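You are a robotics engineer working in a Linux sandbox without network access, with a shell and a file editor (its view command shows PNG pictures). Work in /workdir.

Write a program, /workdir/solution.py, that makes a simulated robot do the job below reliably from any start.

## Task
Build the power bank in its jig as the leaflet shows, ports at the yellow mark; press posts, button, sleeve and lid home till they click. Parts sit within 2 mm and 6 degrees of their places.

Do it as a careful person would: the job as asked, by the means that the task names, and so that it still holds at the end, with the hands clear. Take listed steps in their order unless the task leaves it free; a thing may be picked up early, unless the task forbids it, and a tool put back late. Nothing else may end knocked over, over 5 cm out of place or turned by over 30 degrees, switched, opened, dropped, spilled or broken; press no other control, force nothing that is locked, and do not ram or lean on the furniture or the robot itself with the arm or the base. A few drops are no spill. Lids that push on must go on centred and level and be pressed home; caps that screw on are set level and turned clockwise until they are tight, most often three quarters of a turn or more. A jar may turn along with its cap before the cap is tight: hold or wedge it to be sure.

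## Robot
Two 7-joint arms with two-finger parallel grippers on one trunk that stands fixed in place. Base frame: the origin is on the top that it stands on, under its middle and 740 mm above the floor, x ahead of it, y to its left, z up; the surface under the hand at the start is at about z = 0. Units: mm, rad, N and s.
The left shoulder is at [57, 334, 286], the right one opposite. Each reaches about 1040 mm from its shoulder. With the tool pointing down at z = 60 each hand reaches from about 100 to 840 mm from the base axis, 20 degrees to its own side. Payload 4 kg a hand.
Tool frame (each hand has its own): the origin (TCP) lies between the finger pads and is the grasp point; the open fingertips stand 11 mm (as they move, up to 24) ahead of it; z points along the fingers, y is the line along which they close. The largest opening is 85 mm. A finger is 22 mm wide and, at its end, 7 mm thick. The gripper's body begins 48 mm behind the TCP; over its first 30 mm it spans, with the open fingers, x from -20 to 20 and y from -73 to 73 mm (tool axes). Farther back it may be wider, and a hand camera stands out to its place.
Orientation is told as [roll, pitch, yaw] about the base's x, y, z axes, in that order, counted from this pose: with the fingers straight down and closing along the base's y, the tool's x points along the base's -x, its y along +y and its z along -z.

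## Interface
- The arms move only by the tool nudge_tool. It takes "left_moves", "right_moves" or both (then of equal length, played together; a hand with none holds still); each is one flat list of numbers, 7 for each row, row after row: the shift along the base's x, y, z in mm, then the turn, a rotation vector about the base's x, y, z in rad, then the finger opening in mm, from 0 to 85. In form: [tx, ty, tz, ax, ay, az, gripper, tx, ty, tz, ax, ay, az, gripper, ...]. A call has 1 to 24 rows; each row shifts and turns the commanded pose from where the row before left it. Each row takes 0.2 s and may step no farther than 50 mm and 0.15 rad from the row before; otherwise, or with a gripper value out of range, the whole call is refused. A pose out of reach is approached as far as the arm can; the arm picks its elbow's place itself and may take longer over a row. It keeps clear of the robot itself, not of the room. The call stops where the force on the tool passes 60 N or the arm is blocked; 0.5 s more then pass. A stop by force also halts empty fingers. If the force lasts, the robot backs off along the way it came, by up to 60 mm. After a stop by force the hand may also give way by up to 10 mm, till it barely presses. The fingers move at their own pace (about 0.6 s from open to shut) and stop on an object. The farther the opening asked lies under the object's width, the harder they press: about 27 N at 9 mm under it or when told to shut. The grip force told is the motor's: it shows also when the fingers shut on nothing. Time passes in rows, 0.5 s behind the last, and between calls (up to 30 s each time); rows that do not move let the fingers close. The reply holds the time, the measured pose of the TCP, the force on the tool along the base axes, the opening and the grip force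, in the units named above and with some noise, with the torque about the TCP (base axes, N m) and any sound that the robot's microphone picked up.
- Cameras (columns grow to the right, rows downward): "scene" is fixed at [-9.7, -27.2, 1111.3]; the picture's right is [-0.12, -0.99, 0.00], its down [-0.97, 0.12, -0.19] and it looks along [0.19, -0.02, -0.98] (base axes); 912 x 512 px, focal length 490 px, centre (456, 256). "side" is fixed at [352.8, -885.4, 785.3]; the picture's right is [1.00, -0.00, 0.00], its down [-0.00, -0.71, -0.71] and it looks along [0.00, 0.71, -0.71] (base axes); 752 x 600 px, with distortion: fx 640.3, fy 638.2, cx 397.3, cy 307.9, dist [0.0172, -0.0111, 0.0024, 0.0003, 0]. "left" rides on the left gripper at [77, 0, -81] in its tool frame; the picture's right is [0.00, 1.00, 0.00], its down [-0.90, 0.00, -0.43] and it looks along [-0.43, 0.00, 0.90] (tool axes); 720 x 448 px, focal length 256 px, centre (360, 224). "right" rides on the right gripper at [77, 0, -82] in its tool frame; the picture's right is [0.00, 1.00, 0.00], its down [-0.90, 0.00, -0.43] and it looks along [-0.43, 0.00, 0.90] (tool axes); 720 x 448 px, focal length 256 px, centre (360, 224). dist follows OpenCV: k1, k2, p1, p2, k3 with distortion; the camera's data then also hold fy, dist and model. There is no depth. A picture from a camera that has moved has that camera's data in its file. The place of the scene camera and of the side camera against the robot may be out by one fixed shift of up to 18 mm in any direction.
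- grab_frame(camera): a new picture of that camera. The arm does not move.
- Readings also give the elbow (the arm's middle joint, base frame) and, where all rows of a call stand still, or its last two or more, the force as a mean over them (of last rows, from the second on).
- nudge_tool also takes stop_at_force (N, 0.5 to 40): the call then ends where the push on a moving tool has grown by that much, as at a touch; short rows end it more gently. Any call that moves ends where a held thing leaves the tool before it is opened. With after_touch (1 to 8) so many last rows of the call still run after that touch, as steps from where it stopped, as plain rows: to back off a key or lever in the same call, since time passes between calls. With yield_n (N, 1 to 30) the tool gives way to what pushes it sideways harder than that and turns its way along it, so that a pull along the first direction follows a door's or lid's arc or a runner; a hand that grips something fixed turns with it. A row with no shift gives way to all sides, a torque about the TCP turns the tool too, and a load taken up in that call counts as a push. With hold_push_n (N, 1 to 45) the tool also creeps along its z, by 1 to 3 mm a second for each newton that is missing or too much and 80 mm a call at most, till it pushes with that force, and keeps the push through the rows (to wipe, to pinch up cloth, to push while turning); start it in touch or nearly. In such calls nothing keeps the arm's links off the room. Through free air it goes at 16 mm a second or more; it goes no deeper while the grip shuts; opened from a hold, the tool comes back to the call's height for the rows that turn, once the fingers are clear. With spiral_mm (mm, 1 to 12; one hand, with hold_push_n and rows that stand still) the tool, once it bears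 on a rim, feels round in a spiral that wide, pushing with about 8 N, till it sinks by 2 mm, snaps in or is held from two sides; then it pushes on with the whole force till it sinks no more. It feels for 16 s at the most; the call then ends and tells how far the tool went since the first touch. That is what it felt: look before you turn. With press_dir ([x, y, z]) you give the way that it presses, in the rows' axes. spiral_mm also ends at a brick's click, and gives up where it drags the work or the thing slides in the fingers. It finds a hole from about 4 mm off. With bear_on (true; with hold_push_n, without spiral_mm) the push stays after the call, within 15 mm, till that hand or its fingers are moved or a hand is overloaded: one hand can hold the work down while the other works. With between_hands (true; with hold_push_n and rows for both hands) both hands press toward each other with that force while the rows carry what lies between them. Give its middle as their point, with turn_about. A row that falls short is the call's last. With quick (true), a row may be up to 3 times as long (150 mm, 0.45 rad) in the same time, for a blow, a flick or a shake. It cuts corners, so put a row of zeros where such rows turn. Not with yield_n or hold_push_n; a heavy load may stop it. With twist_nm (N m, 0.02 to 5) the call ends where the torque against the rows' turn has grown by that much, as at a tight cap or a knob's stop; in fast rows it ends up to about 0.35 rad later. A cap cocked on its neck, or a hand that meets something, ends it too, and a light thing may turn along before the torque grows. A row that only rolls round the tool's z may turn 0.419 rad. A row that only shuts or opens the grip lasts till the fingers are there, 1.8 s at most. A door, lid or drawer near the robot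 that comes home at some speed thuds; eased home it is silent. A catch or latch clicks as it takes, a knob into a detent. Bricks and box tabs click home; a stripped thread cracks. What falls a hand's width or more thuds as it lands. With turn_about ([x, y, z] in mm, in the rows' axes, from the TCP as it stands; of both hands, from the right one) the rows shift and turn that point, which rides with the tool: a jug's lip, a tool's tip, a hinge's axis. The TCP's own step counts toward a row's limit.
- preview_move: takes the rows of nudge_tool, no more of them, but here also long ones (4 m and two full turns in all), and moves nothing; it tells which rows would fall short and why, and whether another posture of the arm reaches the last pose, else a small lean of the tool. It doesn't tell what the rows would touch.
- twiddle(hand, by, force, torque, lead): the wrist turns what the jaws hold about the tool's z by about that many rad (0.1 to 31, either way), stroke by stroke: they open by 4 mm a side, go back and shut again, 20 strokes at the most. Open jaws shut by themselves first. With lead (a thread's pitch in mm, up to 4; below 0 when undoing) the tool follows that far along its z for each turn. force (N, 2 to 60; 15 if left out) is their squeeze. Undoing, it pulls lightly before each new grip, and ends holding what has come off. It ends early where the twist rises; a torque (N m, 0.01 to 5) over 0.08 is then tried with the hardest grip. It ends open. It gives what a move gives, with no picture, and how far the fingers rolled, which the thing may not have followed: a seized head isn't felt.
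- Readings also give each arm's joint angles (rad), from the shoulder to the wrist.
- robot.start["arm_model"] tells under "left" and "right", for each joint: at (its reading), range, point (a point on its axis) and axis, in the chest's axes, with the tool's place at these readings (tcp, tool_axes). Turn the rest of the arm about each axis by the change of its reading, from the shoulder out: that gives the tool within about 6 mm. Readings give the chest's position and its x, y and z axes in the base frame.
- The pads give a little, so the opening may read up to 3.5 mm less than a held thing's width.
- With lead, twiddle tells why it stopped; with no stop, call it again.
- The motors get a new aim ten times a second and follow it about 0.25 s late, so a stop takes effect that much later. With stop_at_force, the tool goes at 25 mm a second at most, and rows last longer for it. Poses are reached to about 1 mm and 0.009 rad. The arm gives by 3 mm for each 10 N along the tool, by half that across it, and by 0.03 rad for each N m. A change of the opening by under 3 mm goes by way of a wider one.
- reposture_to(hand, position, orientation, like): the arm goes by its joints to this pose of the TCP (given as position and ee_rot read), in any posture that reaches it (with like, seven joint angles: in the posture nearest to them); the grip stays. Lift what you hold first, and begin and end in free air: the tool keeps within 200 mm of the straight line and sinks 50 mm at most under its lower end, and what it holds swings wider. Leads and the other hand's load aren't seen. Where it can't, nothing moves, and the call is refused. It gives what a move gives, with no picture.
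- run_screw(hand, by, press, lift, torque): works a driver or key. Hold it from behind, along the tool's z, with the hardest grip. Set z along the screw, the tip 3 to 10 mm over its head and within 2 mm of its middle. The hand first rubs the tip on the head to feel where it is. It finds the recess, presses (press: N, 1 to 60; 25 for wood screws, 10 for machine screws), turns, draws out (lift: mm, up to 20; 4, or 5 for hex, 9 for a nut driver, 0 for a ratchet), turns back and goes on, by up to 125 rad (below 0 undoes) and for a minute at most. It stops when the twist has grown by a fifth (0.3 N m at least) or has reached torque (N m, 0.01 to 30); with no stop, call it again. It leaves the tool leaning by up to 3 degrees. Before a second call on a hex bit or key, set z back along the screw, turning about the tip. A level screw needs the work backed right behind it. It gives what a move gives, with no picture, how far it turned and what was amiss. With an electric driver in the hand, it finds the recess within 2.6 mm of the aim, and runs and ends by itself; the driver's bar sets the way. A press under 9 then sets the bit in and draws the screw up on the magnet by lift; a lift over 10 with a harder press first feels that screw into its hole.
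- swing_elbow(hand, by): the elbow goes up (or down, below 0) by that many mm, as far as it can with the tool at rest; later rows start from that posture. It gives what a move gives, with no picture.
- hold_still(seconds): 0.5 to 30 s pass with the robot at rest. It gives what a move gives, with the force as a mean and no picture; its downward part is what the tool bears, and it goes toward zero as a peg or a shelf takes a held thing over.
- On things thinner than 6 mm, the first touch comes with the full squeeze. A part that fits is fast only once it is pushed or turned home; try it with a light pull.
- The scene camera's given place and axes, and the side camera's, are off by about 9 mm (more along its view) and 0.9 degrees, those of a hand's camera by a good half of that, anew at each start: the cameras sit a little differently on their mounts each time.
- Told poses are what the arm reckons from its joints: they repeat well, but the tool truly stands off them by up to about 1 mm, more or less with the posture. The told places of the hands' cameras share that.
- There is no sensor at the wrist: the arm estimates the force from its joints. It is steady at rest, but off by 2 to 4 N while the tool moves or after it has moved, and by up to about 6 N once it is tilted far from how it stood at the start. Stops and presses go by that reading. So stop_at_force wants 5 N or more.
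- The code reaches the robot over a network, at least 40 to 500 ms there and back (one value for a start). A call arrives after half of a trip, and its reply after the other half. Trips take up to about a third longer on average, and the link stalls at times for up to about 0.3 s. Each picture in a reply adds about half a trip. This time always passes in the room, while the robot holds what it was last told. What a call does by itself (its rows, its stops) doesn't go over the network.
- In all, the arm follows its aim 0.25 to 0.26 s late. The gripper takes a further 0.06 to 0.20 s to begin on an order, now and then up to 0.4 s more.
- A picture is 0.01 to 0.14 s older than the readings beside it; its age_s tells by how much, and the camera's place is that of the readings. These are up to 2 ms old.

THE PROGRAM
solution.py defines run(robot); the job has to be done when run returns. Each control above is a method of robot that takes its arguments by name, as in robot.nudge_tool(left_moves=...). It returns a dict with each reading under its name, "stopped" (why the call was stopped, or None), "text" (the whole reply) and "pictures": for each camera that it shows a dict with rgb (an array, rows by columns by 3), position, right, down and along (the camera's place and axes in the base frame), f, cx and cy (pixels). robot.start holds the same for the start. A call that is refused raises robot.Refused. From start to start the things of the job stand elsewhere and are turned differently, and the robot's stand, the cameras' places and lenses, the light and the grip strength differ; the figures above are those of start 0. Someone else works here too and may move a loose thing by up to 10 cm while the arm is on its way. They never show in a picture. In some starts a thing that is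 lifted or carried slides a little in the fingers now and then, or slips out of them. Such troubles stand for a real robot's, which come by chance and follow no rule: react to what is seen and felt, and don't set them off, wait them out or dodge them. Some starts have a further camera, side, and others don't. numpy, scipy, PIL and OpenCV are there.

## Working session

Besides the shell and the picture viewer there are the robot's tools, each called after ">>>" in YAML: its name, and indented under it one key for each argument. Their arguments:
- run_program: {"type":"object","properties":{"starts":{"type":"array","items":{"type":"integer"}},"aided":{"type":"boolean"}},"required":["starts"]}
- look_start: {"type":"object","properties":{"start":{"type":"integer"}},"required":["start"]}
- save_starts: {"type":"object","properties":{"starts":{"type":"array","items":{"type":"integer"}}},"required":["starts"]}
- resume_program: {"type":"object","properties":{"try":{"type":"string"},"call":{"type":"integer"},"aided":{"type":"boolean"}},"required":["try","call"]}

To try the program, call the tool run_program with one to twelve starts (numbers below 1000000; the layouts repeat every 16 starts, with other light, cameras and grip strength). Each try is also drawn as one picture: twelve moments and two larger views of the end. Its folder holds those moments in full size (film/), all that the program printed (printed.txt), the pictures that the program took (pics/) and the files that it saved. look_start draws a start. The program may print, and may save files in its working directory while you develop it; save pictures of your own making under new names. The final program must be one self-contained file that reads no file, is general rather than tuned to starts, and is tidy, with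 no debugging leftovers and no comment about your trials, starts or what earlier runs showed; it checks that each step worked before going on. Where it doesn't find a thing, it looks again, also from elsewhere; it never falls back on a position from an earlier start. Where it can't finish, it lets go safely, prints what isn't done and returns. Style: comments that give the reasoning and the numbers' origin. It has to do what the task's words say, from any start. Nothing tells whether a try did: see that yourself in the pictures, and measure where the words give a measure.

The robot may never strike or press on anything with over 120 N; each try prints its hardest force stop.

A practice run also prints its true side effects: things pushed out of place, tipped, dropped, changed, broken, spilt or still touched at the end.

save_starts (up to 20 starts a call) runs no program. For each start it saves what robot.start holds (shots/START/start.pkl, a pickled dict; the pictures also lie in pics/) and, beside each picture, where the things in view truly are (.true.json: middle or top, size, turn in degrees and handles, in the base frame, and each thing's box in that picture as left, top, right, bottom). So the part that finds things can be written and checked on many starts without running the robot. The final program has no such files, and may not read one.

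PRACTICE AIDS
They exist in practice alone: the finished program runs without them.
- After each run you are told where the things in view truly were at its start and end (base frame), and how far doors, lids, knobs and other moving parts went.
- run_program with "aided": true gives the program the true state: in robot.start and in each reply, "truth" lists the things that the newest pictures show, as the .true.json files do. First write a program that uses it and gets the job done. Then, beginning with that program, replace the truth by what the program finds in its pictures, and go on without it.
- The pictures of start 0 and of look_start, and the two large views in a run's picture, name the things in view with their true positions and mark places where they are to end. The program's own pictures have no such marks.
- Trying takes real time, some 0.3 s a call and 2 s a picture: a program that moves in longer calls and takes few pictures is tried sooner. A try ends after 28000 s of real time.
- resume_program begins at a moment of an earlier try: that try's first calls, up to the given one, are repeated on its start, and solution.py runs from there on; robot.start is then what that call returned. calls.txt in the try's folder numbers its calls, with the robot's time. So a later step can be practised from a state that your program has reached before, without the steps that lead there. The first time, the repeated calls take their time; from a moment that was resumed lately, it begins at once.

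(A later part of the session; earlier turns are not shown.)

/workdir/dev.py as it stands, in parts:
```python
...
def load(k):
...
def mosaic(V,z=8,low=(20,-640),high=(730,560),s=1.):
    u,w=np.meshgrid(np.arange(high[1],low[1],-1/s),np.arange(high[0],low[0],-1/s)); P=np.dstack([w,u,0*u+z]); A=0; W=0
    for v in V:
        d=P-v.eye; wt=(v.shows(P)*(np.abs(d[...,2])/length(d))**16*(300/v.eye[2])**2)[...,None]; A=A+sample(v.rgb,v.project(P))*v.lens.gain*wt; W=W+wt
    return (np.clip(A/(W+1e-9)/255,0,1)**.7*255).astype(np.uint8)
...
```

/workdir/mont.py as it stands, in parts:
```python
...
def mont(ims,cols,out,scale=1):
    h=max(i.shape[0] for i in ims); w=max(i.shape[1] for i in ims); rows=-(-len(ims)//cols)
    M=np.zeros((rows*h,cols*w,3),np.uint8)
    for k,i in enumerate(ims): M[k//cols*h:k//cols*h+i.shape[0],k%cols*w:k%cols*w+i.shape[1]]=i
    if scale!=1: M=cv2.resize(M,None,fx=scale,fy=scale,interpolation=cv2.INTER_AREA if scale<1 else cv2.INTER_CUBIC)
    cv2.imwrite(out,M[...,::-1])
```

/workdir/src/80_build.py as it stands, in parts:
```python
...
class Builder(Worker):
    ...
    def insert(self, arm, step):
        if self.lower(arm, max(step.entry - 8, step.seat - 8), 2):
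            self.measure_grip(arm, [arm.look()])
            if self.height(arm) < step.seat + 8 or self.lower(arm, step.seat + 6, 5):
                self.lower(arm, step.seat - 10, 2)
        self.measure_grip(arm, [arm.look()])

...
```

```bash
cd /workdir; cat src/55*.py src/60*.py src/70*.py
```

```text
# ---------------------------------------------------------------------------
# Ways to hold a part
# ---------------------------------------------------------------------------

# `tool` and `way_in` (from where the fingers stand clear) are in the part's frame.
Grasp = namedtuple("Grasp", "tool way_in width cost")

# For a part that is the right way up: the middle, length and width of what the
# fingers close on, and how high over the underside their tips may stay, best
# first. The board is too thin to pinch off the table and is taken by a socket.
HANDLES = {"foot": (0, 130, 29.7, [0.5]), "post": (0, 8, 8, [60]), "minus rail": (0, 130, 24, [-3, -0.5]),
           "plus rail": (0, 130, 24, [-3, -0.5]), "deep spacer": (0, 130, 24, [2, 10]), "cell": (0, 18, 18, [37, 47]),
           "shallow spacer": (0, 130, 24, [1, 6]), "board": (-28, 14, 6.8, [3.5]), "button": (0, 10, 10.5, [1.5, 4]),
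           "sleeve": (0, 130, 29.8, [60]), "lid": (0, 130, 30, [4])}
LEANS = (0, 0.25, -0.25, 0.5, -0.5, PI / 4, -PI / 4)


def pinch(x, low, depth, lean, width):
    """The hand with its lowest corner at height `low`, and the lowest `depth` mm of its pads around x."""
    tool = turn(Y * (PI + lean)) @ shift(z=-fingertip(width))
    pad = apply(tool, [(across, 0, fingertip(width) - back) for across in range(-11, 12, 2) for back in range(0, 30, 2)])
    bottom = pad[:, 2].min()
    return shift(x - pad[pad[:, 2] <= bottom + depth, 0].mean(), 0, low - bottom) @ tool


def wall_pinches(rest, size):
    """A sleeve on its flat side is too wide for the jaws, so they pinch one of its narrow walls.

    The hand leans out from an open end, and the upper corner of one finger
    reaches in as far as the sleeve's upper lip allows.
    """
    for end, wall, lean, flip in itertools.product((0, PI), (-82, 82), (0.5, 0.65, 0.8), (0, PI)):
        frame = rest @ turn(Z * end)
        low = 1.5 + 11 * np.sin(lean)  # of the fingertip's middle
        x = size[0] / 2 + 11 / np.cos(lean) - (size[2] - 4.5 - low) * np.tan(lean)
        tool = hand_pose((x, wall, low), 0, lean) @ shift(z=-fingertip(2)) @ turn(Z * flip)
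        yield Grasp(frame @ tool, frame[:3, :3] @ tool[:3, 2] * 42, 2.1, 4 * (0.8 - lean))


def grasps(kind, up=Z):
    """The ways to take a part whose direction `up` is uppermost."""
    rest, size = resting(kind, up)
    x, span, width, lows = HANDLES[kind] if rest[2, 2] > 0 else (0, *size[:2], [max(0.5, size[2] - 20)])
    if width > 80:
        return list(wall_pinches(rest, size))
    reach, found = max(span / 2 - 12, 0) // 15 * 15, []
    yaws = np.arange(24) * PI / 12 if kind in ROUND and rest[2, 2] else (0, PI)
    for offset, lean, low in itertools.product(np.arange(-reach, reach + 1, 15), LEANS, lows):
        tool = pinch(offset, low, size[2] - low, lean, width)
        cost = abs(offset) / 20 + 4 * abs(lean) + 1.5 * lows.index(low)
        found += [Grasp(rest @ shift(x) @ turn(Z * yaw) @ tool, rest[:3, 2] * (low - size[2] - 14), width, cost)
                  for yaw in yaws]
    return found


# ---------------------------------------------------------------------------
# Planning: nothing moves here
# ---------------------------------------------------------------------------

CRUISE = 135  # nothing on the bench is taller than the finished bank, 125 mm

Pick = namedtuple("Pick", "cost arm thing grasp opening")
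Meeting = namedtuple("Meeting", "cost giver_tool grasp")


def raised(tool, load):
    """The pose straight above at which the hand and its load pass over everything."""
    return shift(z=max(0, CRUISE - load.at(tool).bounds()[0, 2])) @ tool


def way_in(frame, grasp):
    """The hand's pose where it stands clear of a part, and where it closes on it."""
    return frame @ pose(-grasp.way_in) @ grasp.tool, frame @ grasp.tool


def cheapest(options, price):
    """The option with the least price. Each comes with a lower bound, which saves pricing most."""
    best = None
    for bound, option in sorted(options, key=lambda entry: entry[0]):
        if best and best[0] <= bound:
            break
        priced = price(bound, *option)
        if priced and (not best or priced[0] < best[0]):
            best = priced
    return best


class Planner:
    def __init__(self, bench, arms):
        self.bench, self.arms = bench, arms

    def other(self, arm):
        return self.arms[arm is self.arms[0]]

    def route(self, arm, goal):
        """Poses to pass, the goal last, such that turning the joints evenly hits nothing."""
        load = arm.load_boxes()
        fixed = self.bench.obstacles(but=arm.held) + self.bench.ground() + self.other(arm).boxes()

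        def room(joints):
            tool, links = arm.posture(joints)
            return min(gap(load.at(tool), fixed), gap(Boxes(links.frames[1:], links.halves[1:]), fixed))

        def passable(start, end):
            shares = np.linspace(0, 1, 5 + int(np.abs(end - start).max() / 0.12))[:, None]
            path = start + shares * (end - start)
            places = np.array([arm.posture(joints)[0][:3, 3] for joints in path])
            # reposture_to refuses a way that sinks by 50 mm or strays by 200.
            return (places[:, 2].min() > places[[0, -1], 2].min() - 35
                    and length(places - places[0] - shares * (places[-1] - places[0])).max() < 170
                    and all(room(joints) > margin for joints in path[1:-1]))

        def legs(start, end, depth):
            if passable(start, end):
                return []
            halfway = arm.posture((start + end) / 2)[0]
            for detour in ((0, 0, 40), (0, 0, 110), (-70, 0, 70), (70, 0, 70), (-130, 0, 160), (0, 0, 220)) * (depth > 0):
                via = arm.joints_for(pose(detour) @ halfway)
                if via is not None and room(via) > margin + 5:
                    first = legs(start, via, depth - 1)
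                    second = None if first is None else legs(via, end, depth - 1)
                    if second is not None:
                        return first + [pose(detour) @ halfway] + second
            return None

        if arm.reaches(goal):
            here, there = arm.read("joint angles"), arm.joints_for(goal)
            margin = min(12, room(here) - 3, room(there) - 3)
            for depth in (1, 2) * int(room(there) > 0):
                if (stops := legs(here, there, depth)) is not None:
                    return stops + [goal]
        raise Mishap(f"no free way for the {arm.name} hand")

    def placing(self, arm, step, grip, width):
        """The best turn for a held part in the stack, with its cost; None if this grip will not do."""
        turns = 1 if step.kind in ONE_WAY else 24 if step.kind in ROUND else 2
        fixed, options = self.bench.obstacles(but=arm.held), []
        if grip[2, 2] > -0.65:
            return None
        for number in range(turns):
            place = shift(step.x, 0, step.seat) @ turn(Z * 2 * PI * number / turns)
            tool = self.bench.stack @ place @ inverse(grip)
            if step.kind in ROUND:  # with the jaws square to the bank, or turned by steps from there
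                place = place @ turn(-Z * (yaw_of(inverse(grip) @ turn(Z * PI / 2)) % (2 * PI / turns)))
                tool = self.bench.stack @ place @ inverse(grip)
            if arm.reaches(tool, shift(z=CRUISE - JIG_TOP - step.seat) @ tool):
                askew = abs(tool[:3, 1] @ self.bench.stack[:3, 0])
                options.append((strain(arm.joints_for(tool)) + askew, (place, tool)))

        def price(cost, place, tool):
            room = min(gap(hand_boxes(round(width) + 8).at(shift(z=z) @ tool), fixed) for z in (0, 30, 60))
            return (cost + max(0, 3 - room) / 2, place) if room > 0.5 else None

        return cheapest(options, price)

    def meeting(self, giver, step, grip, width):
        """Where one hand shows a part, so that the other can take it the right way up."""
        taker, fixed = self.other(giver), self.bench.obstacles() + box(2000, 2000, (-100, CRUISE))
        giving = hand_boxes(round(width) + 12)

        def postures(grasp):
            clear, closed = way_in(grip, grasp)
            across = unit(closed[:3, 2] - Z) * giver.side  # from the one wrist to the other
            centred = turn(swing(across, Y)) @ pose(-closed[:3, 3] / 2)
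            for roll, yaw, tip, x, y, z in itertools.product(np.arange(12) * PI / 6, (0, -0.5, 0.5), (0, -0.4, 0.4),
                                                             (250, 330), (-140, 0, 140), (240,)):
                tool = pose((x, y, z)) @ turn(Z * yaw) @ turn(X * tip) @ turn(Y * roll) @ centred
                if (giver.reaches(tool, tool @ shift(z=-90))
                        and taker.reaches(tool @ closed, tool @ clear @ shift(z=-70))):
                    over_stack = max(0, 1 - length((x, y) - self.bench.stack[:2, 3]) / 200)
                    yield (strain(giver.joints_for(tool)) + strain(taker.joints_for(tool @ closed)) + over_stack,
                           (tool, closed, grasp))

        def price_posture(cost, tool, closed, grasp):
            hands = giving.at(tool) + hand_boxes(round(grasp.width) + 14).at(tool @ closed)
            if gap(hands, fixed) > 10 and giver.limb(tool, width).clearance(taker.limb(tool @ closed, grasp.width)) > 4:
                return Meeting(cost, tool, grasp)
            return None

        def price_grasp(cost, grasp):
            placing = self.placing(taker, step, inverse(grasp.tool), grasp.width)
            found = placing and cheapest(postures(grasp), price_posture)
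            return found and found._replace(cost=cost)

        options = []
        for grasp in grasps(step.kind):
            room = min(hand_boxes(round(grasp.width) + 14).at(tool).clearance(giving) for tool in way_in(grip, grasp))
            if room > 6:
                options.append((grasp.cost + max(0, 20 - room) / 4, (grasp,)))
        return cheapest(sorted(options, key=lambda entry: entry[0])[:6], price_grasp)

    def picks(self, things):
        """Every grasp of these things that an arm can reach and has room for, with its cost."""
        ground = self.bench.ground()
        for thing, arm in itertools.product(things, self.arms):
            idle = self.other(arm)
            fixed = (self.bench.obstacles(but=thing) + idle.limb(idle.parked, 85).grown(40)).near(thing.middle, 450)
            across = max(0, -arm.side * thing.middle[1]) / 200  # on its own side an arm has more room
            for grasp in grasps(thing.kind, thing.up):
                clear, closed = way_in(thing.frame, grasp)
                if not arm.reaches(closed, shift(z=CRUISE) @ closed):
                    continue
                cost, options = grasp.cost + strain(arm.joints_for(closed)) + across, []
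                for spare in (14, 9, 5):  # mm by which the jaws open beyond the part's width
                    hand = hand_boxes(round(grasp.width) + spare)
                    room = gap(hand.at(closed) + hand.at(clear) + hand.at(shift(z=45) @ clear), fixed)
                    if room > 0.7 and gap(hand.at(closed), ground) > -1.8:
                        options.append(Pick(cost + 6 / min(room, 6) + 6 / spare, arm, thing, grasp, grasp.width + spare))
                        if room > 5:
                            break
                if options:
                    yield min(options, key=lambda pick: pick.cost)

    def pick(self, things, step):
        """The best grasp to go on with: one that can place the part, else one for a handover, else any."""
        picks, known = sorted(self.picks(things), key=lambda pick: pick.cost), {}

        def price(cost, pick):
            # Turning a round part about its axis changes nothing for placing it.
            key = (pick.arm, pick.grasp.tool[2 if step.kind in ROUND else slice(3)].round(2).tobytes())
            if key not in known:
                known[key] = self.placing(pick.arm, step, inverse(pick.grasp.tool), pick.grasp.width)
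            return known[key] and pick._replace(cost=cost + known[key][0])

        def price_handover(cost, pick):
            meeting = self.meeting(pick.arm, step, inverse(pick.grasp.tool), pick.grasp.width)
            return meeting and pick._replace(cost=cost + meeting.cost)

        if not picks:
            raise Mishap(f"no hand can get at the {step.kind}")
        # A grip at 45 degrees could stand a lying part up, but only by a corner of the pads.
        direct = [(pick.cost, (pick,)) for pick in picks if pick.thing.up[2] > 0.7 or step.kind == "button"]
        return (cheapest(direct, price) or cheapest([(pick.cost, (pick,)) for pick in picks[:40]], price_handover)
                or picks[0])


# ---------------------------------------------------------------------------
# Moving about, looking and fetching
# ---------------------------------------------------------------------------

# x, y, z, yaw and pitch of the left hand; the right one mirrors them. They cover
# the table, and turn and tip the camera enough to tell how it is mounted.
SURVEY = [(380, 430, 250, PI / 2, 0.3), (470, 260, 240, 0.6, 0.1), (300, 290, 250, 0.6, 0.4),
          (300, 190, 250, PI / 2, 0.1), (400, 120, 150, PI / 2, -0.2), (340, 20, 150, PI, -0.3),
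          (230, 90, 260, PI, 0.1), (450, 170, 220, PI, 0.4), (350, -20, 200, -PI / 2, 0.4),
          (430, 260, 240, -PI / 2, 0.3), (480, 390, 240, PI, 0.2), (340, 330, 250, PI, 0),
          (290, 520, 230, -PI / 2 - 0.6, -0.1)]


class Worker:
    def __init__(self, robot):
        self.readings = dict(robot.start)
        self.arms = [Arm(robot, self.readings, name) for name in ("left", "right")]
        self.bench = Bench()
        self.plan = Planner(self.bench, self.arms)
        self.todo = list(STEPS)

    def rise(self, arm):
        above = raised(arm.aim, arm.load_boxes())
        if above[2, 3] > arm.aim[2, 3] + 3:
            arm.move(above)

    def travel(self, arm, goal):
        step = step_between(arm.aim, goal)
        if length(step[:3]) < 70 and length(step[3:]) < 0.3:
            arm.move(goal)
        else:
            for stop in self.plan.route(arm, goal):
                arm.reposture(stop)

    def park(self, arm):
        if length(arm.tool[:3, 3] - arm.parked[:3, 3]) > 10:
            self.rise(arm)
            self.travel(arm, arm.parked)

    def go_over(self, arm, goal):
        """Bring the hand, through the free air over the parts, to a pose or straight above it."""
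        self.park(self.plan.other(arm))
        self.rise(arm)
        self.travel(arm, raised(goal, arm.load_boxes()))

    def tour(self, arm, poses):
        """A view from each of these poses that the hand can get to."""
        views = []
        arm.set_opening(85)
        for goal in poses:
            try:
                self.go_over(arm, goal)
                views.append(arm.look())
            except Mishap:
                continue
        return views

    def survey(self):
        """Look over the whole table, and find every part that is still to be fitted."""
        views = []
        for offset in (shift(), shift(-35, 30, 15), shift(15, -40, -25)):
            for arm in self.arms:
                views += self.tour(arm, [offset @ hand_pose((x, y * arm.side, z), yaw * arm.side, pitch)
                                         for x, y, z, yaw, pitch in SURVEY])
                if not self.bench.jig:
                    own = [view for view in views if view.lens is arm.lens]
                    balance_colours(own)
                    calibrate_by_features(own)
            table = TableMap(views, *TABLE_AREA)
            if not self.bench.jig:
                self.bench.find_jig(table, views)
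            if self.bench.jig:
                self.bench.loose = []
                if not self.bench.find_parts(table, views, [step.kind for step in self.todo]):
                    return
        if not self.bench.jig:
            raise Mishap("the jig is not to be seen")

    def search_near(self, arm, kind, place):
        """Look for a part that was last seen at this place."""
        poses = []
        for dx, dy in ((0, 0), (-70, 80), (70, 80), (70, -80), (-70, -80)):
            options = [hand_pose((place[0] + dx, place[1] + dy, 200), yaw, 0.25) @ shift(-50) for yaw in range(6)]
            options = [tool for tool in options if arm.reaches(tool)
                       and gap(hand_boxes(85).at(tool), self.bench.obstacles()) > 15]
            poses += sorted(options, key=lambda tool: strain(arm.joints_for(tool)))[:1]
        if views := self.tour(arm, poses):
            self.bench.find_parts(TableMap(views, place[:2] - 230, place[:2] + 230), views, [kind])

    def measure_grip(self, arm, views):
        """Find in the pictures how the held part sits in the fingers."""
        thing, pads = arm.held, shift(z=fingertip(arm.width) - 5)
        spread = (1.5, 0.7, 0.5, 0.01, 0.03, 1e-4) if thing.kind in ROUND else (2, 1, 1.5, 0.02, 0.04, 0.015)
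        arm.grip, thing.share = fit(thing.shape, arm.first_grip, [view.in_hand() for view in views], spread, pivot=pads)
        thing.frame = arm.tool @ arm.grip

    def close_on(self, arm, thing, grasp):
        """From where the fingers stand clear, go in and grip."""
        clear, closed = way_in(thing.frame, grasp)
        arm.move(clear)
        if arm.feel(closed) > 2.5:
            arm.slide(clear)
            raise Mishap(f"the fingers met something on their way to the {thing.kind}")
        if self.readings["stopped"]:
            arm.move(pose(unit(clear[:3, 3] - closed[:3, 3]) * 1.5) @ arm.tool)
        arm.set_opening(0)
        if not -3.5 < arm.width - grasp.width < 2:
            arm.set_opening(grasp.width + 8)
            arm.slide(clear)
            raise Mishap(f"the fingers did not close properly on the {thing.kind}")
        # The jaws centre the part and turn it square to them; the rest stays as it was seen.
        error = step_between(np.eye(4), inverse(arm.tool) @ closed) * (1, 0, 1, 0, 1, 0)
        arm.held = thing
        arm.grip = arm.first_grip = moved(np.eye(4), error) @ inverse(grasp.tool)

    def aim_at(self, arm, thing, grasp, hiders, views):
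        """Take one more look at a part, and refit it to the looks so far. Returns whether it is still there."""
        views.append(arm.look())
        before = thing.frame
        if Thing(thing.kind, before).refit(views[-1:], 2, hiders).share < 0.55 * thing.share:
            return False
        thing.refit(views, 2, hiders)
        return True

    def pick_up(self, step):
        _, arm, thing, grasp, opening = self.plan.pick([t for t in self.bench.loose if t.kind == step.kind], step)
        self.bench.loose.remove(thing)
        hiders, views = self.bench.hiders(), []
        try:
            above = raised(way_in(thing.frame, grasp)[0], hand_boxes(round(opening)))
            # A look from one side first: it takes two lines of sight to fix the height.
            sides = [above @ shift(y=y) for y in (45, -45, 0)]
            aside = max((raised(tool, hand_boxes(round(opening))) for tool in sides if arm.reaches(tool)),
                        key=lambda tool: min(gap(hand_boxes(60).at(tool), self.bench.obstacles()), 15))
            self.go_over(arm, aside)
            arm.set_opening(opening)
            there = self.aim_at(arm, thing, grasp, hiders, views)
            if there:
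                clear = way_in(thing.frame, grasp)[0]
                arm.move(raised(clear, arm.load_boxes()))
                arm.move(clear)
                there = self.aim_at(arm, thing, grasp, hiders, views)
            if not there:
                raise Mishap(f"the {thing.kind} is no longer where it was")
            self.close_on(arm, thing, grasp)
        finally:
            self.last_seen = arm, thing.middle
        self.rise(arm)
        self.measure_grip(arm, [arm.look()])

    def hand_over(self, giver, meeting):
        taker, thing, grasp = self.plan.other(giver), giver.held, meeting.grasp
        self.go_over(giver, meeting.giver_tool)
        self.measure_grip(giver, [giver.look()])
        hiders, views = hand_boxes(round(giver.width)).at(giver.tool), []
        self.travel(taker, way_in(thing.frame, grasp)[0] @ shift(z=-70))
        taker.set_opening(grasp.width + 14)
        for _ in range(2):
            views.append(taker.look())
            thing.refit(views, 3, hiders)
            taker.move(way_in(thing.frame, grasp)[0])
        self.close_on(taker, thing, grasp)
        giver.held = None
        giver.set_opening(giver.width + 12)
        giver.move(giver.aim @ shift(z=-90))

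    def fetch(self, step):
        """Get the part into a hand that can place it. Returns that arm and the part's place in the stack."""
        while True:
            arm = next((arm for arm in self.arms if arm.held), None)
            if not arm:
                self.pick_up(step)
            elif placing := self.plan.placing(arm, step, arm.grip, arm.width):
                return arm, placing[1]
            elif meeting := self.plan.meeting(arm, step, arm.grip, arm.width):
                self.hand_over(arm, meeting)
            else:
                raise Mishap("no way to place")
```

```bash
cd /workdir; cat src/80*.py devhead.py devtail.py dev.py t10.py t9.py ed.py mk.sh both.sh show.py
```

```text
# ---------------------------------------------------------------------------
# Building
# ---------------------------------------------------------------------------

class Builder(Worker):
    def measure_stack(self, arm, views):
        bench = self.bench
        shape = bench.built if len(bench.built.marks) else JIG
        carried = arm.held.shape.solids.at(arm.grip).grown(1) if arm.held else Boxes()
        for view in views:
            view.carried = carried
        bench.stack, self.stack_share = fit(shape, bench.stack, views, (1.5, 1.5, 0.7, 0.003, 0.003, 0.01),
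                                            JIG.hiders.at(bench.jig.frame) if shape is not JIG else Boxes())

    def line_up(self, arm, step, place):
        """Look at the part and the stack from both sides, then hold the part just over its entry.

        Both are measured in the same pictures, so the camera's errors cancel.
        """
        def goal(height):
            return shift(z=step.entry - step.seat + height) @ self.bench.stack @ place @ inverse(arm.grip)

        self.go_over(arm, goal(10))
        views = [arm.look()]
        self.measure_grip(arm, views)
        views = []
        for side in (-30, 30):
            arm.move(pose(self.bench.stack[:3, 1] * side) @ goal(10) if step.kind != "cell" and step.kind != "post" else pose(self.bench.stack[:3, 1] * side) @ goal(10))
            views.append(arm.look())
        self.measure_grip(arm, views)
        self.measure_stack(arm, views)
        ends = [(0, 0, 0)] if step.kind in ROUND else [(x, 0, 0) for x in POST_PLACES]
        arm.move(goal(10))
        arm.settle(goal(5), apply(arm.grip, ends), 0.3)

    def height(self, arm):
        return (inverse(self.bench.stack) @ arm.tool @ arm.grip)[2, 3]

    def lower(self, arm, height, pace):
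        arm.feel(shift(z=height - self.height(arm)) @ arm.aim, pace=pace)
        return not self.readings["stopped"]

    def insert(self, arm, step):
        if self.lower(arm, max(step.entry - 8, step.seat - 8), 2):
            self.measure_grip(arm, [arm.look()])
            if self.height(arm) < step.seat + 8 or self.lower(arm, step.seat + 6, 5):
                self.lower(arm, step.seat - 10, 2)
        self.measure_grip(arm, [arm.look()])

    def let_go(self, arm):
        arm.held = None
        arm.set_opening(arm.width + 8)

    def press(self, arm, step, x, opening):
        top = step.seat + SHAPES[step.kind].solids.bounds()[1, 2]
        options = [self.bench.stack @ hand_pose((x, 0, top + fingertip(opening)), yaw) for yaw in (0, PI)]
        goal = min(options, key=lambda tool: length(step_between(arm.aim, tool)[3:]) + 9 * (not arm.reaches(tool)))
        arm.move(shift(z=goal[2, 3] + 18 - arm.aim[2, 3]) @ arm.aim)
        if length(step_between(arm.aim, goal)[3:]) > 0.3:
            self.go_over(arm, shift(z=18) @ goal)
        arm.opening = opening
        arm.move(shift(z=18) @ goal)
        self.push(arm, goal)

    def push(self, arm, goal):
        arm.feel(shift(z=-20) @ goal, force=35, pace=2)

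    def fit_part(self, step):
        arm, place = self.fetch(step)
        self.line_up(arm, step, place)
        arm.clicked = False
        self.insert(arm, step)
        self.let_go(arm)
        for x, opening in {"post": [(step.x, 0)], "button": [(step.x, 0)], "sleeve": [(0, 21)], "lid": [(12, 0)]}.get(step.kind, ()):
            if not arm.clicked:
                self.press(arm, step, x, opening)
        self.bench.built += SHAPES[step.kind].at(shift(step.x, 0, step.seat))
        arm.move(shift(z=25) @ arm.aim)
        self.rise(arm)

    def recover(self, step):
        for arm in self.arms:
            if arm.held and arm.width < 1:
                self.last_seen, arm.held = (arm, arm.tool[:3, 3]), None
            self.rise(arm)
        if not any(arm.held for arm in self.arms):
            def short():
                return sum(t.kind == step.kind for t in self.bench.loose) < sum(s.kind == step.kind for s in self.todo)
            if short():
                self.search_near(self.last_seen[0], step.kind, self.last_seen[1])
            if short():
                self.survey()

    def build(self):
        self.survey()
        while self.todo:
            for _ in range(4):
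                try:
                    self.fit_part(self.todo[0])
                    break
                except Mishap as mishap:
                    print(mishap)
                    self.recover(self.todo[0])
            else:
                return
            self.todo.pop(0)
        for arm in self.arms:
            self.park(arm)


def run(robot):
    Builder(robot).build()
import pickle,time
np.set_printoptions(precision=2,suppress=True,linewidth=170)
LOG=open('log.txt','w',buffering=1); PICS=open('pics.seq','wb')
import builtins
def P(*a): builtins.print(*a,file=LOG)
class Spy:
    def __init__(s,r): s.r=r; s.last=dict(r.start); s.n=0; s.truth=r.start.get('truth'); s.tag=''; s.calls=0
    def __getattr__(s,k):
        f=getattr(s.r,k)
        if k in('start','Refused'): return f
        def g(**a):
            s.calls+=1; r=f(**a)
            if k=='grab_frame':
                c=a['camera']; p=dict(r['pictures'][c]); s.truth=r.get('truth'); p['rgb']=cv2.imencode('.png',p['rgb'],[cv2.IMWRITE_PNG_COMPRESSION,1])[1]
                p.update(tag=s.tag,cam=c,truth=s.truth,read={k:v for k,v in s.last.items() if k not in('pictures','truth','arm_model')}); pickle.dump(p,PICS); PICS.flush(); s.n+=1
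            elif 'clock' in r:
                s.last.update(r)
                if r.get('stopped') and 'as much as was asked' not in r['stopped']: P('   !stop',k,r['stopped'])
                if r.get('heard'): P('   !heard',r['heard'])
            return r
        return g

import builtins,traceback
def print(*a): P('>>',*a)
_NAMES={'case foot':'foot','minus rail':'minus rail','deep cell spacer':'deep spacer','shallow cell spacer':'shallow spacer','plus rail':'plus rail','charging board':'board','round cell':'cell','brass post':'post','push button':'button','case sleeve':'sleeve','case lid':'lid'}
def d6(a,b):
    s=step_between(a,b); return '[%.1f %.1f %.1f|%d %d %d]'%(*s[:3],*(s[3:]*1000))
def wrap(cls,name,before=None,after=None):
    if not hasattr(cls,name): return
    f=getattr(cls,name)
    def g(s,*a,**k):
        c=before(s,*a,**k) if before else None; r=f(s,*a,**k)
        if after: after(s,c,r,*a,**k)
        return r
    setattr(cls,name,g)
STATE=open('state.seq','wb')
def dump(s,what):
    b=s.bench; pickle.dump(dict(what=what,n=SPY.n,calls=SPY.calls,todo=len(s.todo),jig=b.jig.frame,racks=[r.frame for r in b.racks],stack=b.stack,loose=[(t.kind,t.frame,t.share) for t in b.loose],arms={a.name:dict(error=a.lens.error,gain=a.lens.gain,grip=a.grip,held=a.held and a.held.kind,opening=a.opening) for a in s.arms}),STATE); STATE.flush()
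def tnear(kind,p):
    c=sorted([t for t in SPY.truth or [] if _NAMES.get(t['name'])==kind],key=lambda t:length(p-t['centre']))
    return 'truth %d %d z%d-%d y%d t%d'%(*c[0]['centre'][:2],*np.array(c[0]['foot_top_z'])-22,c[0]['yaw'],c[0]['tilt']) if c else ''
def _step(s,st): SPY.tag=st.kind; P('== %s %d  t=%d call=%d pic=%d'%(st.kind,st.x,s.readings['clock'],SPY.calls,SPY.n)); dump(s,'step')
wrap(Builder,'fit_part',_step)
wrap(Worker,'survey',None,lambda s,c,r:P('survey',len(s.bench.loose),'of',len(s.todo),s.bench.jig.frame[:3,3],'pics',SPY.n))
wrap(Planner,'pick',None,lambda s,c,r,*a:P(' pick',r.arm.name,r.thing.middle.astype(int),'c%.1f g%.1f o%d q%.2f'%(r.cost,r.grasp.cost,r.opening-r.grasp.width,r.thing.share)))
wrap(Worker,'aim_at',lambda s,a,t,*x:t.frame,lambda s,c,r,a,t,*x:P('  aim #%d'%(SPY.n-1),d6(c,t.frame),'q%.2f'%t.share,'' if r else 'GONE '+tnear(t.kind,t.middle)))
wrap(Worker,'measure_grip',lambda s,a,*x,**k:a.grip,lambda s,c,r,a,*x,**k:(P('  grip #%d'%(SPY.n-1),d6(c,a.grip),'q%.2f w%.1f'%(a.held.share,a.width)),dump(s,'grip')))
wrap(Worker,'hand_over',lambda s,a,m:P(' handover',m.giver_tool[:3,3],m.giver_tool[:3,2]))
wrap(Builder,'measure_stack',None,lambda s,c,r,*a:(P('  stack',d6(s.bench.jig.frame,s.bench.stack),'q%.2f'%s.stack_share),dump(s,'stack')))
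wrap(Builder,'lower',None,lambda s,c,r,a,h,*x:r or P('  touch at %.1f (aim %.1f)'%(s.height(a),h),a.read('wrist_force')))
wrap(Builder,'let_go',lambda s,a:P('  let go at %.1f'%s.height(a),tnear(a.held.kind,a.held.middle)))
def _push(s,arm,goal):
    st=s.todo[0]; arm.look(); P('  before press',tnear(st.kind,goal[:3,3]))
    arm.feel(shift(z=-20)@goal,force=5,pace=1.5); out=[]
    for i in range(16):
        f=arm.read('wrist_force')[2]; out.append('%.1f:%d'%(arm.tool[2,3]-goal[2,3],f))
        if arm.clicked: out.append('CLICK')
        if abs(f)>40: break
        arm.nudge([np.array([0,0,-2.,0,0,0])])
    P('  press',*out); arm.move(shift(z=20)@goal); arm.look(); P('  after press',tnear(st.kind,goal[:3,3]))
Builder.push=_push
class Stop(BaseException): pass
def _rec(s,st):
    s.nrec=getattr(s,'nrec',0)+1
    if s.nrec>6: raise Stop()
wrap(Builder,'recover',_rec)
def run(robot):
    global SPY
    SPY=Spy(robot); t0=time.time()
    try: Builder(SPY).build()
    except (Exception,Stop): P(traceback.format_exc())
    P('end t=%d real=%d'%(SPY.last['clock'],time.time()-t0))
import glob,pickle,time,os,sys
from mont import mont
for f in sorted(glob.glob('/workdir/src/*.py')): exec(compile(open(f).read(),f,'exec'))
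np.set_printoptions(precision=2,suppress=True,linewidth=170)
DS={int(d.split('start')[1])%16:d for d in glob.glob('/workdir/runs/00[67]_start*')}
def mkviews(P,lens):
    V=[]
    for p in P:
        h=p['cam']
        if h not in lens: continue
        r=p['read']; v=View(p,pose(r[h+'_position'],Rotation.from_euler('xyz',r[h+'_ee_rot']).as_matrix()@np.diag([-1.,1,-1])),r[h+'_grip_width'],lens[h]); v.h=h; v.truth=p.get('truth'); V.append(v)
    return V
def load(k):
    lens={'left':Lens(),'right':Lens()}; V=mkviews(pickle.load(open(DS[k]+'/pics.pkl','rb')),lens); f=f'/tmp/lens{k}.pkl'
    if not os.path.exists(f):
        for h in lens: calibrate_by_features([v for v in V if v.h==h])
        pickle.dump({h:lens[h].error for h in lens},open(f,'wb'))
    for h,e in pickle.load(open(f,'rb')).items(): lens[h].error=e
    for h in lens: balance_colours([v for v in V if v.h==h])
    T={(t['name'],round(t['centre'][0]/8) if t['name'] in('round cell','brass post') else 0,round(t['centre'][1]/8) if t['name'] in('round cell','brass post') else 0):t for v in V for t in v.truth}
    m=[t for t in T.values() if t['name']=='minus rail'][0]['centre']
    return V,list(T.values()),shift(m[0]+33,m[1]-222)@turn(-Z*PI/2)
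NAMES={'case foot':'foot','minus rail':'minus rail','deep cell spacer':'deep spacer','shallow cell spacer':'shallow spacer','plus rail':'plus rail','charging board':'board','round cell':'cell','brass post':'post','push button':'button','case sleeve':'sleeve','case lid':'lid'}
def tpose(t): return pose(t['centre'])@turn(Z*np.radians(t['yaw']))@shift(z=-t['size'][2]/2)
def overlay(v,shapes,around=None,size=(640,400),zoom=None,hiders=None,gamma=.7,spacing=3,rotate=True):
    P=v.project(np.concatenate([s.solids.corners().reshape(-1,3) for s in shapes]) if around is None else np.reshape(around,(-1,3)))
    c=P.mean(0); A=np.eye(2)
    if rotate and len(P)>2:
        d=np.linalg.svd(P-c,full_matrices=False)[2][0]; A=np.array([d,[-d[1],d[0]]])
    Q=(P-c)@A.T; c=c+(Q.max(0)+Q.min(0))/2@A
    z=zoom or min(np.array(size)/(np.ptp(Q,axis=0)+14)); M=np.c_[A*z,np.array(size)/2-A@c*z]
    im=cv2.warpAffine(v.rgb,M,size,flags=cv2.INTER_CUBIC); im=((im/255.)**gamma*255).astype(np.uint8)
    for s in shapes:
        if not len(s.marks): continue
        for q in Edges(v,s,hiders or Boxes(),spacing).pixel@M[:,:2].T+M[:,2]: cv2.circle(im,(int(q[0]*16),int(q[1]*16)),12,(255,0,255),-1,cv2.LINE_AA,4)
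    return im
def nearest(V,p,n=5):
    V=[v for v in V if v.shows(np.array([p]))[0]]; return sorted(V,key=lambda v:length(v.eye-p))[:n]
def close0():
    lens={'left':Lens(),'right':Lens()}; V=mkviews(pickle.load(open('/workdir/runs/005_start0/pics.pkl','rb'))+pickle.load(open('/workdir/runs/003_start0/pics.pkl','rb')),lens); f='/tmp/lensc0.pkl'
    if not os.path.exists(f):
        for h in lens: calibrate_by_features([v for v in V if v.h==h])
        pickle.dump({h:lens[h].error for h in lens},open(f,'wb'))
    for h,e in pickle.load(open(f,'rb')).items(): lens[h].error=e
    return V
def seq(d):
    f=open(glob.glob('/workdir/runs/'+d+'/pics.seq')[0],'rb'); P=[]
    while 1:
        try: p=pickle.load(f)
        except Exception: return P
        p['rgb']=cv2.imdecode(p['rgb'],1); P.append(p)
def toolof(r,h): return pose(r[h+'_position'],Rotation.from_euler('xyz',r[h+'_ee_rot']).as_matrix()@np.diag([-1.,1,-1]))
def wire(v,B,im=None,s=2,col=(255,0,255)):
    if im is None: im=((cv2.resize(v.rgb,None,fx=s,fy=s,interpolation=cv2.INTER_CUBIC)/255.)**.6*255).astype(np.uint8)
    for c in (v.project(B.corners())+.5)*s-.5:
        for i,j in itertools.combinations(range(8),2):
            if i^j in(1,2,4): cv2.line(im,tuple(map(int,c[i]*16)),tuple(map(int,c[j]*16)),col,1,cv2.LINE_AA,4)
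    return im
def mkarms():
    s=pickle.load(open('/workdir/shots/0/start.pkl','rb')); return [Arm(None,s,h) for h in('left','right')]
def ortho(v,F,xs,ys,s=3,gamma=.55,grid=20):
    u,w=np.meshgrid(np.arange(xs[0]*s,xs[1]*s)/s,np.arange(ys[0]*s,ys[1]*s)/s)
    im=sample(v.rgb,v.project(apply(F,np.dstack([u,w,0*u]))),cv2.INTER_CUBIC); im=((im/255.)**gamma*255).astype(np.uint8)
    if grid:
      for x in range(xs[0]//grid*grid,xs[1],grid):
        cv2.putText(im,str(x),(int((x-xs[0])*s)-8,10),0,.35,(255,255,0))
        for y in range(ys[0]//grid*grid,ys[1],grid): cv2.circle(im,(int((x-xs[0])*s),int((y-ys[0])*s)),1,(255,0,255),-1); cv2.putText(im,str(y),(0,int((y-ys[0])*s)+3),0,.35,(255,255,0))
    return im
def fitdims(make,p,sets,iters=5,name='',prior=3.):
    """sets: list of [frame,views,hiders]"""
    from scipy.spatial import cKDTree
    keys=list(p); x=np.array([p[k] for k in keys],float)+.00137; x0=x.copy()
    for it in range(iters):
        S=make(**dict(zip(keys,x))); D=[make(**dict(zip(keys,x+1e-4*e))) for e in np.eye(len(x))]
        N=np.eye(len(x))/prior**2; g=-(x-x0)/prior**2; qs=[]
        for st in sets:
            f,vs,hid=st
            if it==0: f,q=fit(S,f,vs,(1.5,1.5,1.5,.03,.03,.02),hid)
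            E=[e for v in vs if len(e:=Edges(v,S.at(f),hid,1.5))>5]; rows=[]
            if not E: continue
            for n,e in enumerate(E):
                r=e.rates(f); dm=[]
                for d in D:
                    pts=d.at(f).outline(e.view.eye)[0]; dd=(pts[cKDTree(pts).query(e.point)[1]]-e.point)/1e-4; dd[length(dd)>5]=0; dm.append((r[:,:3]*(dd@f[:3,:3])).sum(1))
                nv=np.zeros((len(e),3*len(E))); nv[:,3*n:3*n+3]=r[:,:3]; rows.append(np.c_[np.array(dm).T,r,nv])
            A=np.concatenate(rows); sc,wh=map(np.concatenate,zip(*(e.scan(3) for e in E))); w,o=nearest_edges(sc,wh,np.zeros(len(A)),1.5 if it<2 else .8); qs.append(w.mean())
            k=len(x); H=A.T@(A*w[:,None]); b=A.T@(w*o); H[k:,k:]+=np.diag([.1]*3+[100]*3+[1/.15**2]*(3*len(E))); Hi=np.linalg.inv(H[k:,k:])
            N+=H[:k,:k]-H[:k,k:]@Hi@H[k:,:k]; g+=b[:k]-H[:k,k:]@Hi@b[k:]; st[0]=f; st.append((Hi,H[k:,:k],b[k:]))
        dx=np.linalg.solve(N,g); x+=dx
        for st in sets:
            if len(st)>3: Hi,C,b=st.pop(); st[0]=moved(st[0],(Hi@(b-C@dx))[:6])@st[0]
    print(name,' '.join('%s=%.2f(%.2f)'%t for t in zip(keys,x,np.sqrt(np.diag(np.linalg.inv(N))))),np.round(qs,2)); return make(**dict(zip(keys,x)))
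def support_pic(v,S,size=(400,200),hiders=None,gamma=.7,dots=True):
    P=v.project(S.solids.corners().reshape(-1,3)); c=P.mean(0)
    d=np.linalg.svd(P-c,full_matrices=False)[2][0]; A=np.array([d,[-d[1],d[0]]])
    Q=(P-c)@A.T; c=c+(Q.max(0)+Q.min(0))/2@A
    z=min(np.array(size)/(np.ptp(Q,axis=0)+14)); M=np.c_[A*z,np.array(size)/2-A@c*z]
    im=cv2.warpAffine(v.rgb,M,size,flags=cv2.INTER_CUBIC); im=(np.clip(im*v.lens.gain/255.,0,1)**gamma*255).astype(np.uint8)
    e=Edges(v,S,hiders or Boxes(),2.5)
    if dots and len(e):
        w=nearest_edges(*e.scan(3),np.zeros(len(e)),1.)[0]
        for q,x in zip(e.pixel@M[:,:2].T+M[:,2],w): cv2.circle(im,(int(q[0]*16),int(q[1]*16)),16,(0,255,255) if x>.6 else (255,255,0) if x>.3 else (255,0,255),-1,cv2.LINE_AA,4)
    return im
def things(k): return [Thing(*x) for x in pickle.load(open(f'/tmp/things{k}.pkl','rb'))]
def mosaic(V,z=8,low=(20,-640),high=(730,560),s=1.):
    u,w=np.meshgrid(np.arange(high[1],low[1],-1/s),np.arange(high[0],low[0],-1/s)); P=np.dstack([w,u,0*u+z]); A=0; W=0
    for v in V:
        d=P-v.eye; wt=(v.shows(P)*(np.abs(d[...,2])/length(d))**16*(300/v.eye[2])**2)[...,None]; A=A+sample(v.rgb,v.project(P))*v.lens.gain*wt; W=W+wt
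    return (np.clip(A/(W+1e-9)/255,0,1)**.7*255).astype(np.uint8)
def bench(k):
    B=Bench(); B.jig=Thing('jig',pickle.load(open(f'/tmp/jig{k}.pkl','rb'))); B.racks=[Thing('rack',B.jig.frame@p) for p in RACK_PLACES]; B.loose=things(k); B.stack=B.jig.frame
    return B
def states(d):
    f=open('/workdir/runs/'+d+'/state.seq','rb'); S=[]
    while 1:
        try: S.append(pickle.load(f))
        except Exception: return S
def runviews(d):
    S=states(d); lens={h:Lens() for h in('left','right')}
    for h in lens: lens[h].error=S[0]['arms'][h]['error']; lens[h].gain=S[0]['arms'][h]['gain']
    P=seq(d); V=mkviews(P,lens)
    for v,p in zip(V,P): v.read=p['read']; v.tag=p['tag']
    return V,S
def bright(v,crop=None,s=1,label=None):
    im=(np.clip(v.rgb*v.lens.gain/255.,0,1)**.7*255).astype(np.uint8)
    if crop: im=im[crop[2]:crop[3],crop[0]:crop[1]]
    im=cv2.resize(im,None,fx=s,fy=s,interpolation=cv2.INTER_CUBIC)
    if label is not None: cv2.putText(im,str(label),(3,14),0,.5,(255,255,0))
    return im
from dev import *
for k in map(int,sys.argv[1:]):
    B=bench(k); A=mkarms(); PL=Planner(B,A); t0=time.time(); out=[]
    for t in B.loose:
        if t.frame[2,2]<-.7: t.frame=t.turned_over().frame
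    for st in STEPS:
        t1=time.time()
        try:
            p=PL.pick([t for t in B.loose if t.kind==st.kind],st); B.loose.remove(p.thing)
            d=PL.placing(p.arm,st,inverse(p.grasp.tool),p.grasp.width); s=''
            if not d:
                m=PL.meeting(p.arm,st,inverse(p.grasp.tool),p.grasp.width); s=' HO %.1f g%.1f'%(m.cost,m.grasp.cost) if m else ' NOWAY'
            if p.cost>4.2 or s or p.grasp.cost>0: out.append('%s %s c%.1f g%.1f o%d %.0fs%s'%(st.kind[:5],p.arm.name[0],p.cost,p.grasp.cost,p.opening-p.grasp.width,time.time()-t1,s))
        except Mishap as e: out.append('!!'+str(e))
        B.built+=SHAPES[st.kind].at(shift(st.x,0,st.seat))
    print(k,'%.0fs'%(time.time()-t0),' | '.join(out),flush=True)
from dev import *
for k in map(int,sys.argv[1:]):
    V,T,J=load(k); t0=time.time(); M=TableMap(V,*TABLE_AREA); B=Bench(); B.find_jig(M,V); t1=time.time(); miss=B.find_parts(M,V,[s.kind for s in STEPS],LIKELY)
    out=[]
    for t in B.loose:
        tr=sorted([x for x in T if NAMES[x['name']]==t.kind],key=lambda x:length(t.middle-x['centre'])); s='%s %d'%(t.kind[:4],t.share*100)
        m=np.sort(t.merits)
        if len(m)>1 and m[-1]-m[-2]<40: s+='(m%d/%d)'%(m[-1]-m[-2],m[-1])
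        if tr:
            x=tr[0]; d=length(t.middle-x['centre']); dt=np.degrees(tilt_of(t.frame))-x['tilt']; per=360 if t.kind in('board','lid') else 180; dy=(np.degrees(yaw_of(t.frame))-x['yaw']+per/2)%per-per/2
            if d>2.8 or abs(dt)>3 or (t.kind not in ROUND and abs(dy)>2): s+=' !!d%.1f t%d y%d m%s'%(d,dt,dy,m.astype(int))
        elif t.kind=='lid': s+='@(%d,%d,%d t%d)'%(*t.middle,np.degrees(tilt_of(t.frame)))
        if t.share<.55 or '(' in s or '!' in s: out.append(s)
    print(k,'%.0f+%.0fs'%(t1-t0,time.time()-t1),(inverse(J)@B.jig.frame)[:2,3].round(1),round(yaw_of(B.jig.frame),3),dict(miss),', '.join(out),flush=True)
    pickle.dump([(t.kind,t.frame) for t in B.loose],open(f'/tmp/things{k}.pkl','wb'))
    pickle.dump(B.jig.frame,open(f'/tmp/jig{k}.pkl','wb'))
def sub(f,*pairs):
    import glob
    f=glob.glob('/workdir/src/'+f+'_*')[0] if f.isdigit() else f
    s=open(f).read()
    for a,b in zip(pairs[::2],pairs[1::2]):
        assert a in s,(f,a); s=s.replace(a,b)
    open(f,'w').write(s)
cd /workdir; cat src/*.py devhead.py devtail.py $1 > solution.py; python -m py_compile solution.py
export OMP_NUM_THREADS=1 OPENBLAS_NUM_THREADS=1; (python $1 0 1 2 3 4 5 6 7 >/tmp/o1 2>&1 & python $1 8 9 10 11 12 13 14 15 > /tmp/o2 2>&1; wait); cat /tmp/o1 /tmp/o2
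from dev import *
V,S=runviews(sys.argv[1]); I=list(map(int,sys.argv[2:]))
mont([bright(V[i],(180,540,60,448),1.05,i) for i in I],4,'/tmp/a.png')
for i in I:
    v=V[i]; c=sorted([t for t in v.truth or [] if NAMES[t['name']]==v.tag],key=lambda t:length(v.tool[:3,3]-t['centre']))
    print(i,v.h,v.tag,'t%d'%v.read['clock'],v.tool[:3,3].round(1),'w',v.opening,*([apply(inverse(v.tool),c[0]['centre']).round(1),c[0]['centre'],c[0]['yaw'],c[0]['tilt']] if c else []))
```

```bash
cd /workdir; cat lay.py mont.py; ls; ls runs | tr '\n' ' '; ls /tmp/things*.pkl | wc -l
```

```text
from dev import *
ab={'case foot':'foot','minus rail':'m','deep cell spacer':'deep','shallow cell spacer':'shal','plus rail':'p','charging board':'board','round cell':'c','brass post':'post','push button':'btn','case sleeve':'slv','case lid':'lid'}
for k in map(int,sys.argv[1:]):
    V,T,J=load(k)
    print(k,J[:2,3].astype(int),' '.join('%s(%d,%d,%d|%d%s)'%(ab[t['name']],*t['centre'],t['yaw'],' t%d'%t['tilt'] if t['tilt'] else '') for t in T if ab[t['name']] not in('m','p','post')))
import sys,cv2,numpy as np
def mont(ims,cols,out,scale=1):
    h=max(i.shape[0] for i in ims); w=max(i.shape[1] for i in ims); rows=-(-len(ims)//cols)
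    M=np.zeros((rows*h,cols*w,3),np.uint8)
    for k,i in enumerate(ims): M[k//cols*h:k//cols*h+i.shape[0],k%cols*w:k%cols*w+i.shape[1]]=i
    if scale!=1: M=cv2.resize(M,None,fx=scale,fy=scale,interpolation=cv2.INTER_AREA if scale<1 else cv2.INTER_CUBIC)
    cv2.imwrite(out,M[...,::-1])
__pycache__
ba.py
base0.py
both.sh
cal0.pkl
dev.py
devhead.py
devtail.py
dump.py
ed.py
ex_asm.py
ex_core.py
ex_fine.py
ex_show.py
kin.py
lay.py
mk.sh
mont.py
orth.py
pics
plot.py
runs
shots
show.py
solution.py
src
start0
t1.py
t10.py
t2.py
t3.py
t4.py
t5.py
t6.py
t7.py
t8.py
t9.py
tri.py
002_start0 003_start0 005_start0 006_start2 006_start3 006_start6 006_start7 007_start13 007_start16 007_start17 007_start24 007_start25 007_start26 007_start27 007_start28 007_start30 007_start31 007_start4 007_start5 008_start10 008_start14 009_start14 010_start14 011_start14 011_start3 012_start14 012_start3 013_start3 013_start9 014_start11 014_start13 014_start4 015_start11 015_start13 016_start11 016_start13 016_start4 16
```

View /workdir/start0/pics/000_side.png

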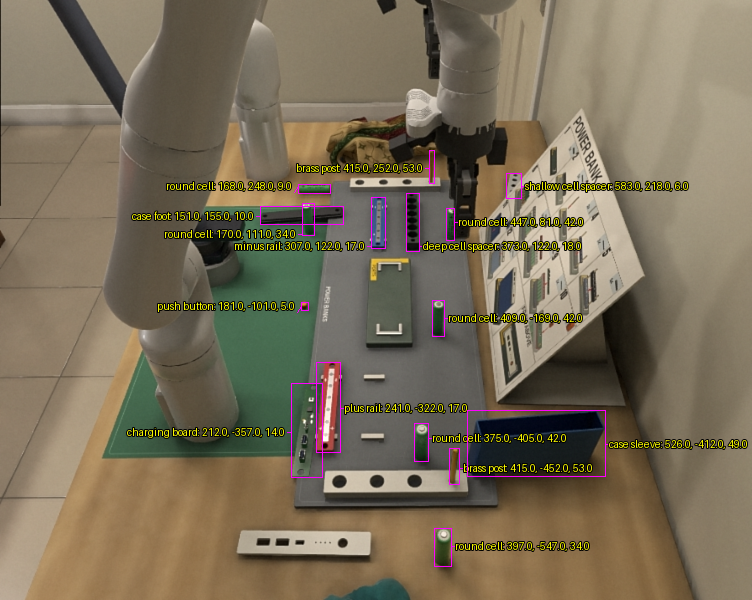

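```bash
cd /workdir; python lay.py 1 2 3 6 7 8 9 2>&1; cat > /tmp/m.py <<'E'
import sys; sys.path.insert(0,'/workdir')
from dev import *
ims=[]
for k in map(int,sys.argv[1:]):
    V,T,J=load(k); im=mosaic(V,s=.62); cv2.putText(im,str(k),(5,20),0,.7,(255,255,0),2); ims.append(im)
mont(ims,2,'/tmp/a.png')
E
python /tmp/m.py 3 6 7 8
```

```text
1 [390   0] foot(244,241,12|10 t5) deep(423,222,18|-90) shal(482,228,14|89) board(249,-426,6|-176) c(259,112,42|124) c(322,425,9|179 t90) c(305,131,42|-81) c(393,-415,34|152) c(607,-335,34|-157) c(455,-96,42|171) btn(219,97,5|147) slv(402,-280,52|-11)
2 [340  50] foot(241,272,13|-90) deep(454,458,12|-177 t90) shal(439,272,14|-90) board(183,-81,11|-100 t10) c(224,427,42|125) c(172,234,34|-70) c(207,385,42|120) c(411,-361,34|-171) c(333,-111,42|58) c(449,-261,42|-173) btn(224,111,13|72) slv(454,-43,52|96)
3 [390   0] foot(291,222,13|-90) deep(423,222,18|-90) shal(489,222,14|-90) board(281,-424,6|-22) c(205,155,34|-170) c(502,75,42|176) c(647,300,34|169) c(199,-332,34|171) c(423,-419,34|4) c(501,-364,42|83) btn(318,-117,13|-135) slv(185,-26,15|80 t90)
6 [390   0] foot(206,202,10|-1 t3) deep(423,222,18|-90) shal(547,321,11|66 t7) board(481,-430,6|160) c(191,281,34|-92) c(211,66,34|-155) c(293,424,9|178 t90) c(159,-269,9|70 t90) c(221,-314,9|-91 t90) c(486,-300,42|40) btn(474,105,13|31) slv(301,-37,52|-85)
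7 [290   0] foot(191,222,13|-90) deep(323,222,18|-90) shal(389,222,14|-90) board(133,-57,11|-70 t8) c(464,279,9|87 t90) c(73,222,34|-9) c(123,427,9|-180 t90) c(549,-304,34|-60) c(252,-146,42|-49) c(300,-159,42|91) btn(305,-201,13|-20) slv(390,-182,52|-96) lid(376,-454,5|-4)
8 [390   0] foot(208,236,10|0 t4) deep(243,8,14|-90 t23) shal(588,324,6|-102) board(315,-61,14|-91) c(471,259,42|118) c(299,188,42|30) c(461,63,42|51) c(424,-154,42|-69) c(401,-232,42|-103) c(138,-250,34|-153) btn(568,-244,5|-53) slv(489,-222,52|-90) lid(514,-424,10|-96 t7)
9 [390   0] foot(638,319,5|-66) deep(466,57,18|85) shal(177,207,6|94) board(234,-24,12|-126 t6) c(496,301,42|-114) c(299,152,42|-135) c(306,432,10|-178 t89) c(589,-331,34|125) c(385,-445,34|-13) c(209,-154,34|-149) btn(488,-104,13|-178) slv(489,-222,52|-90)
```

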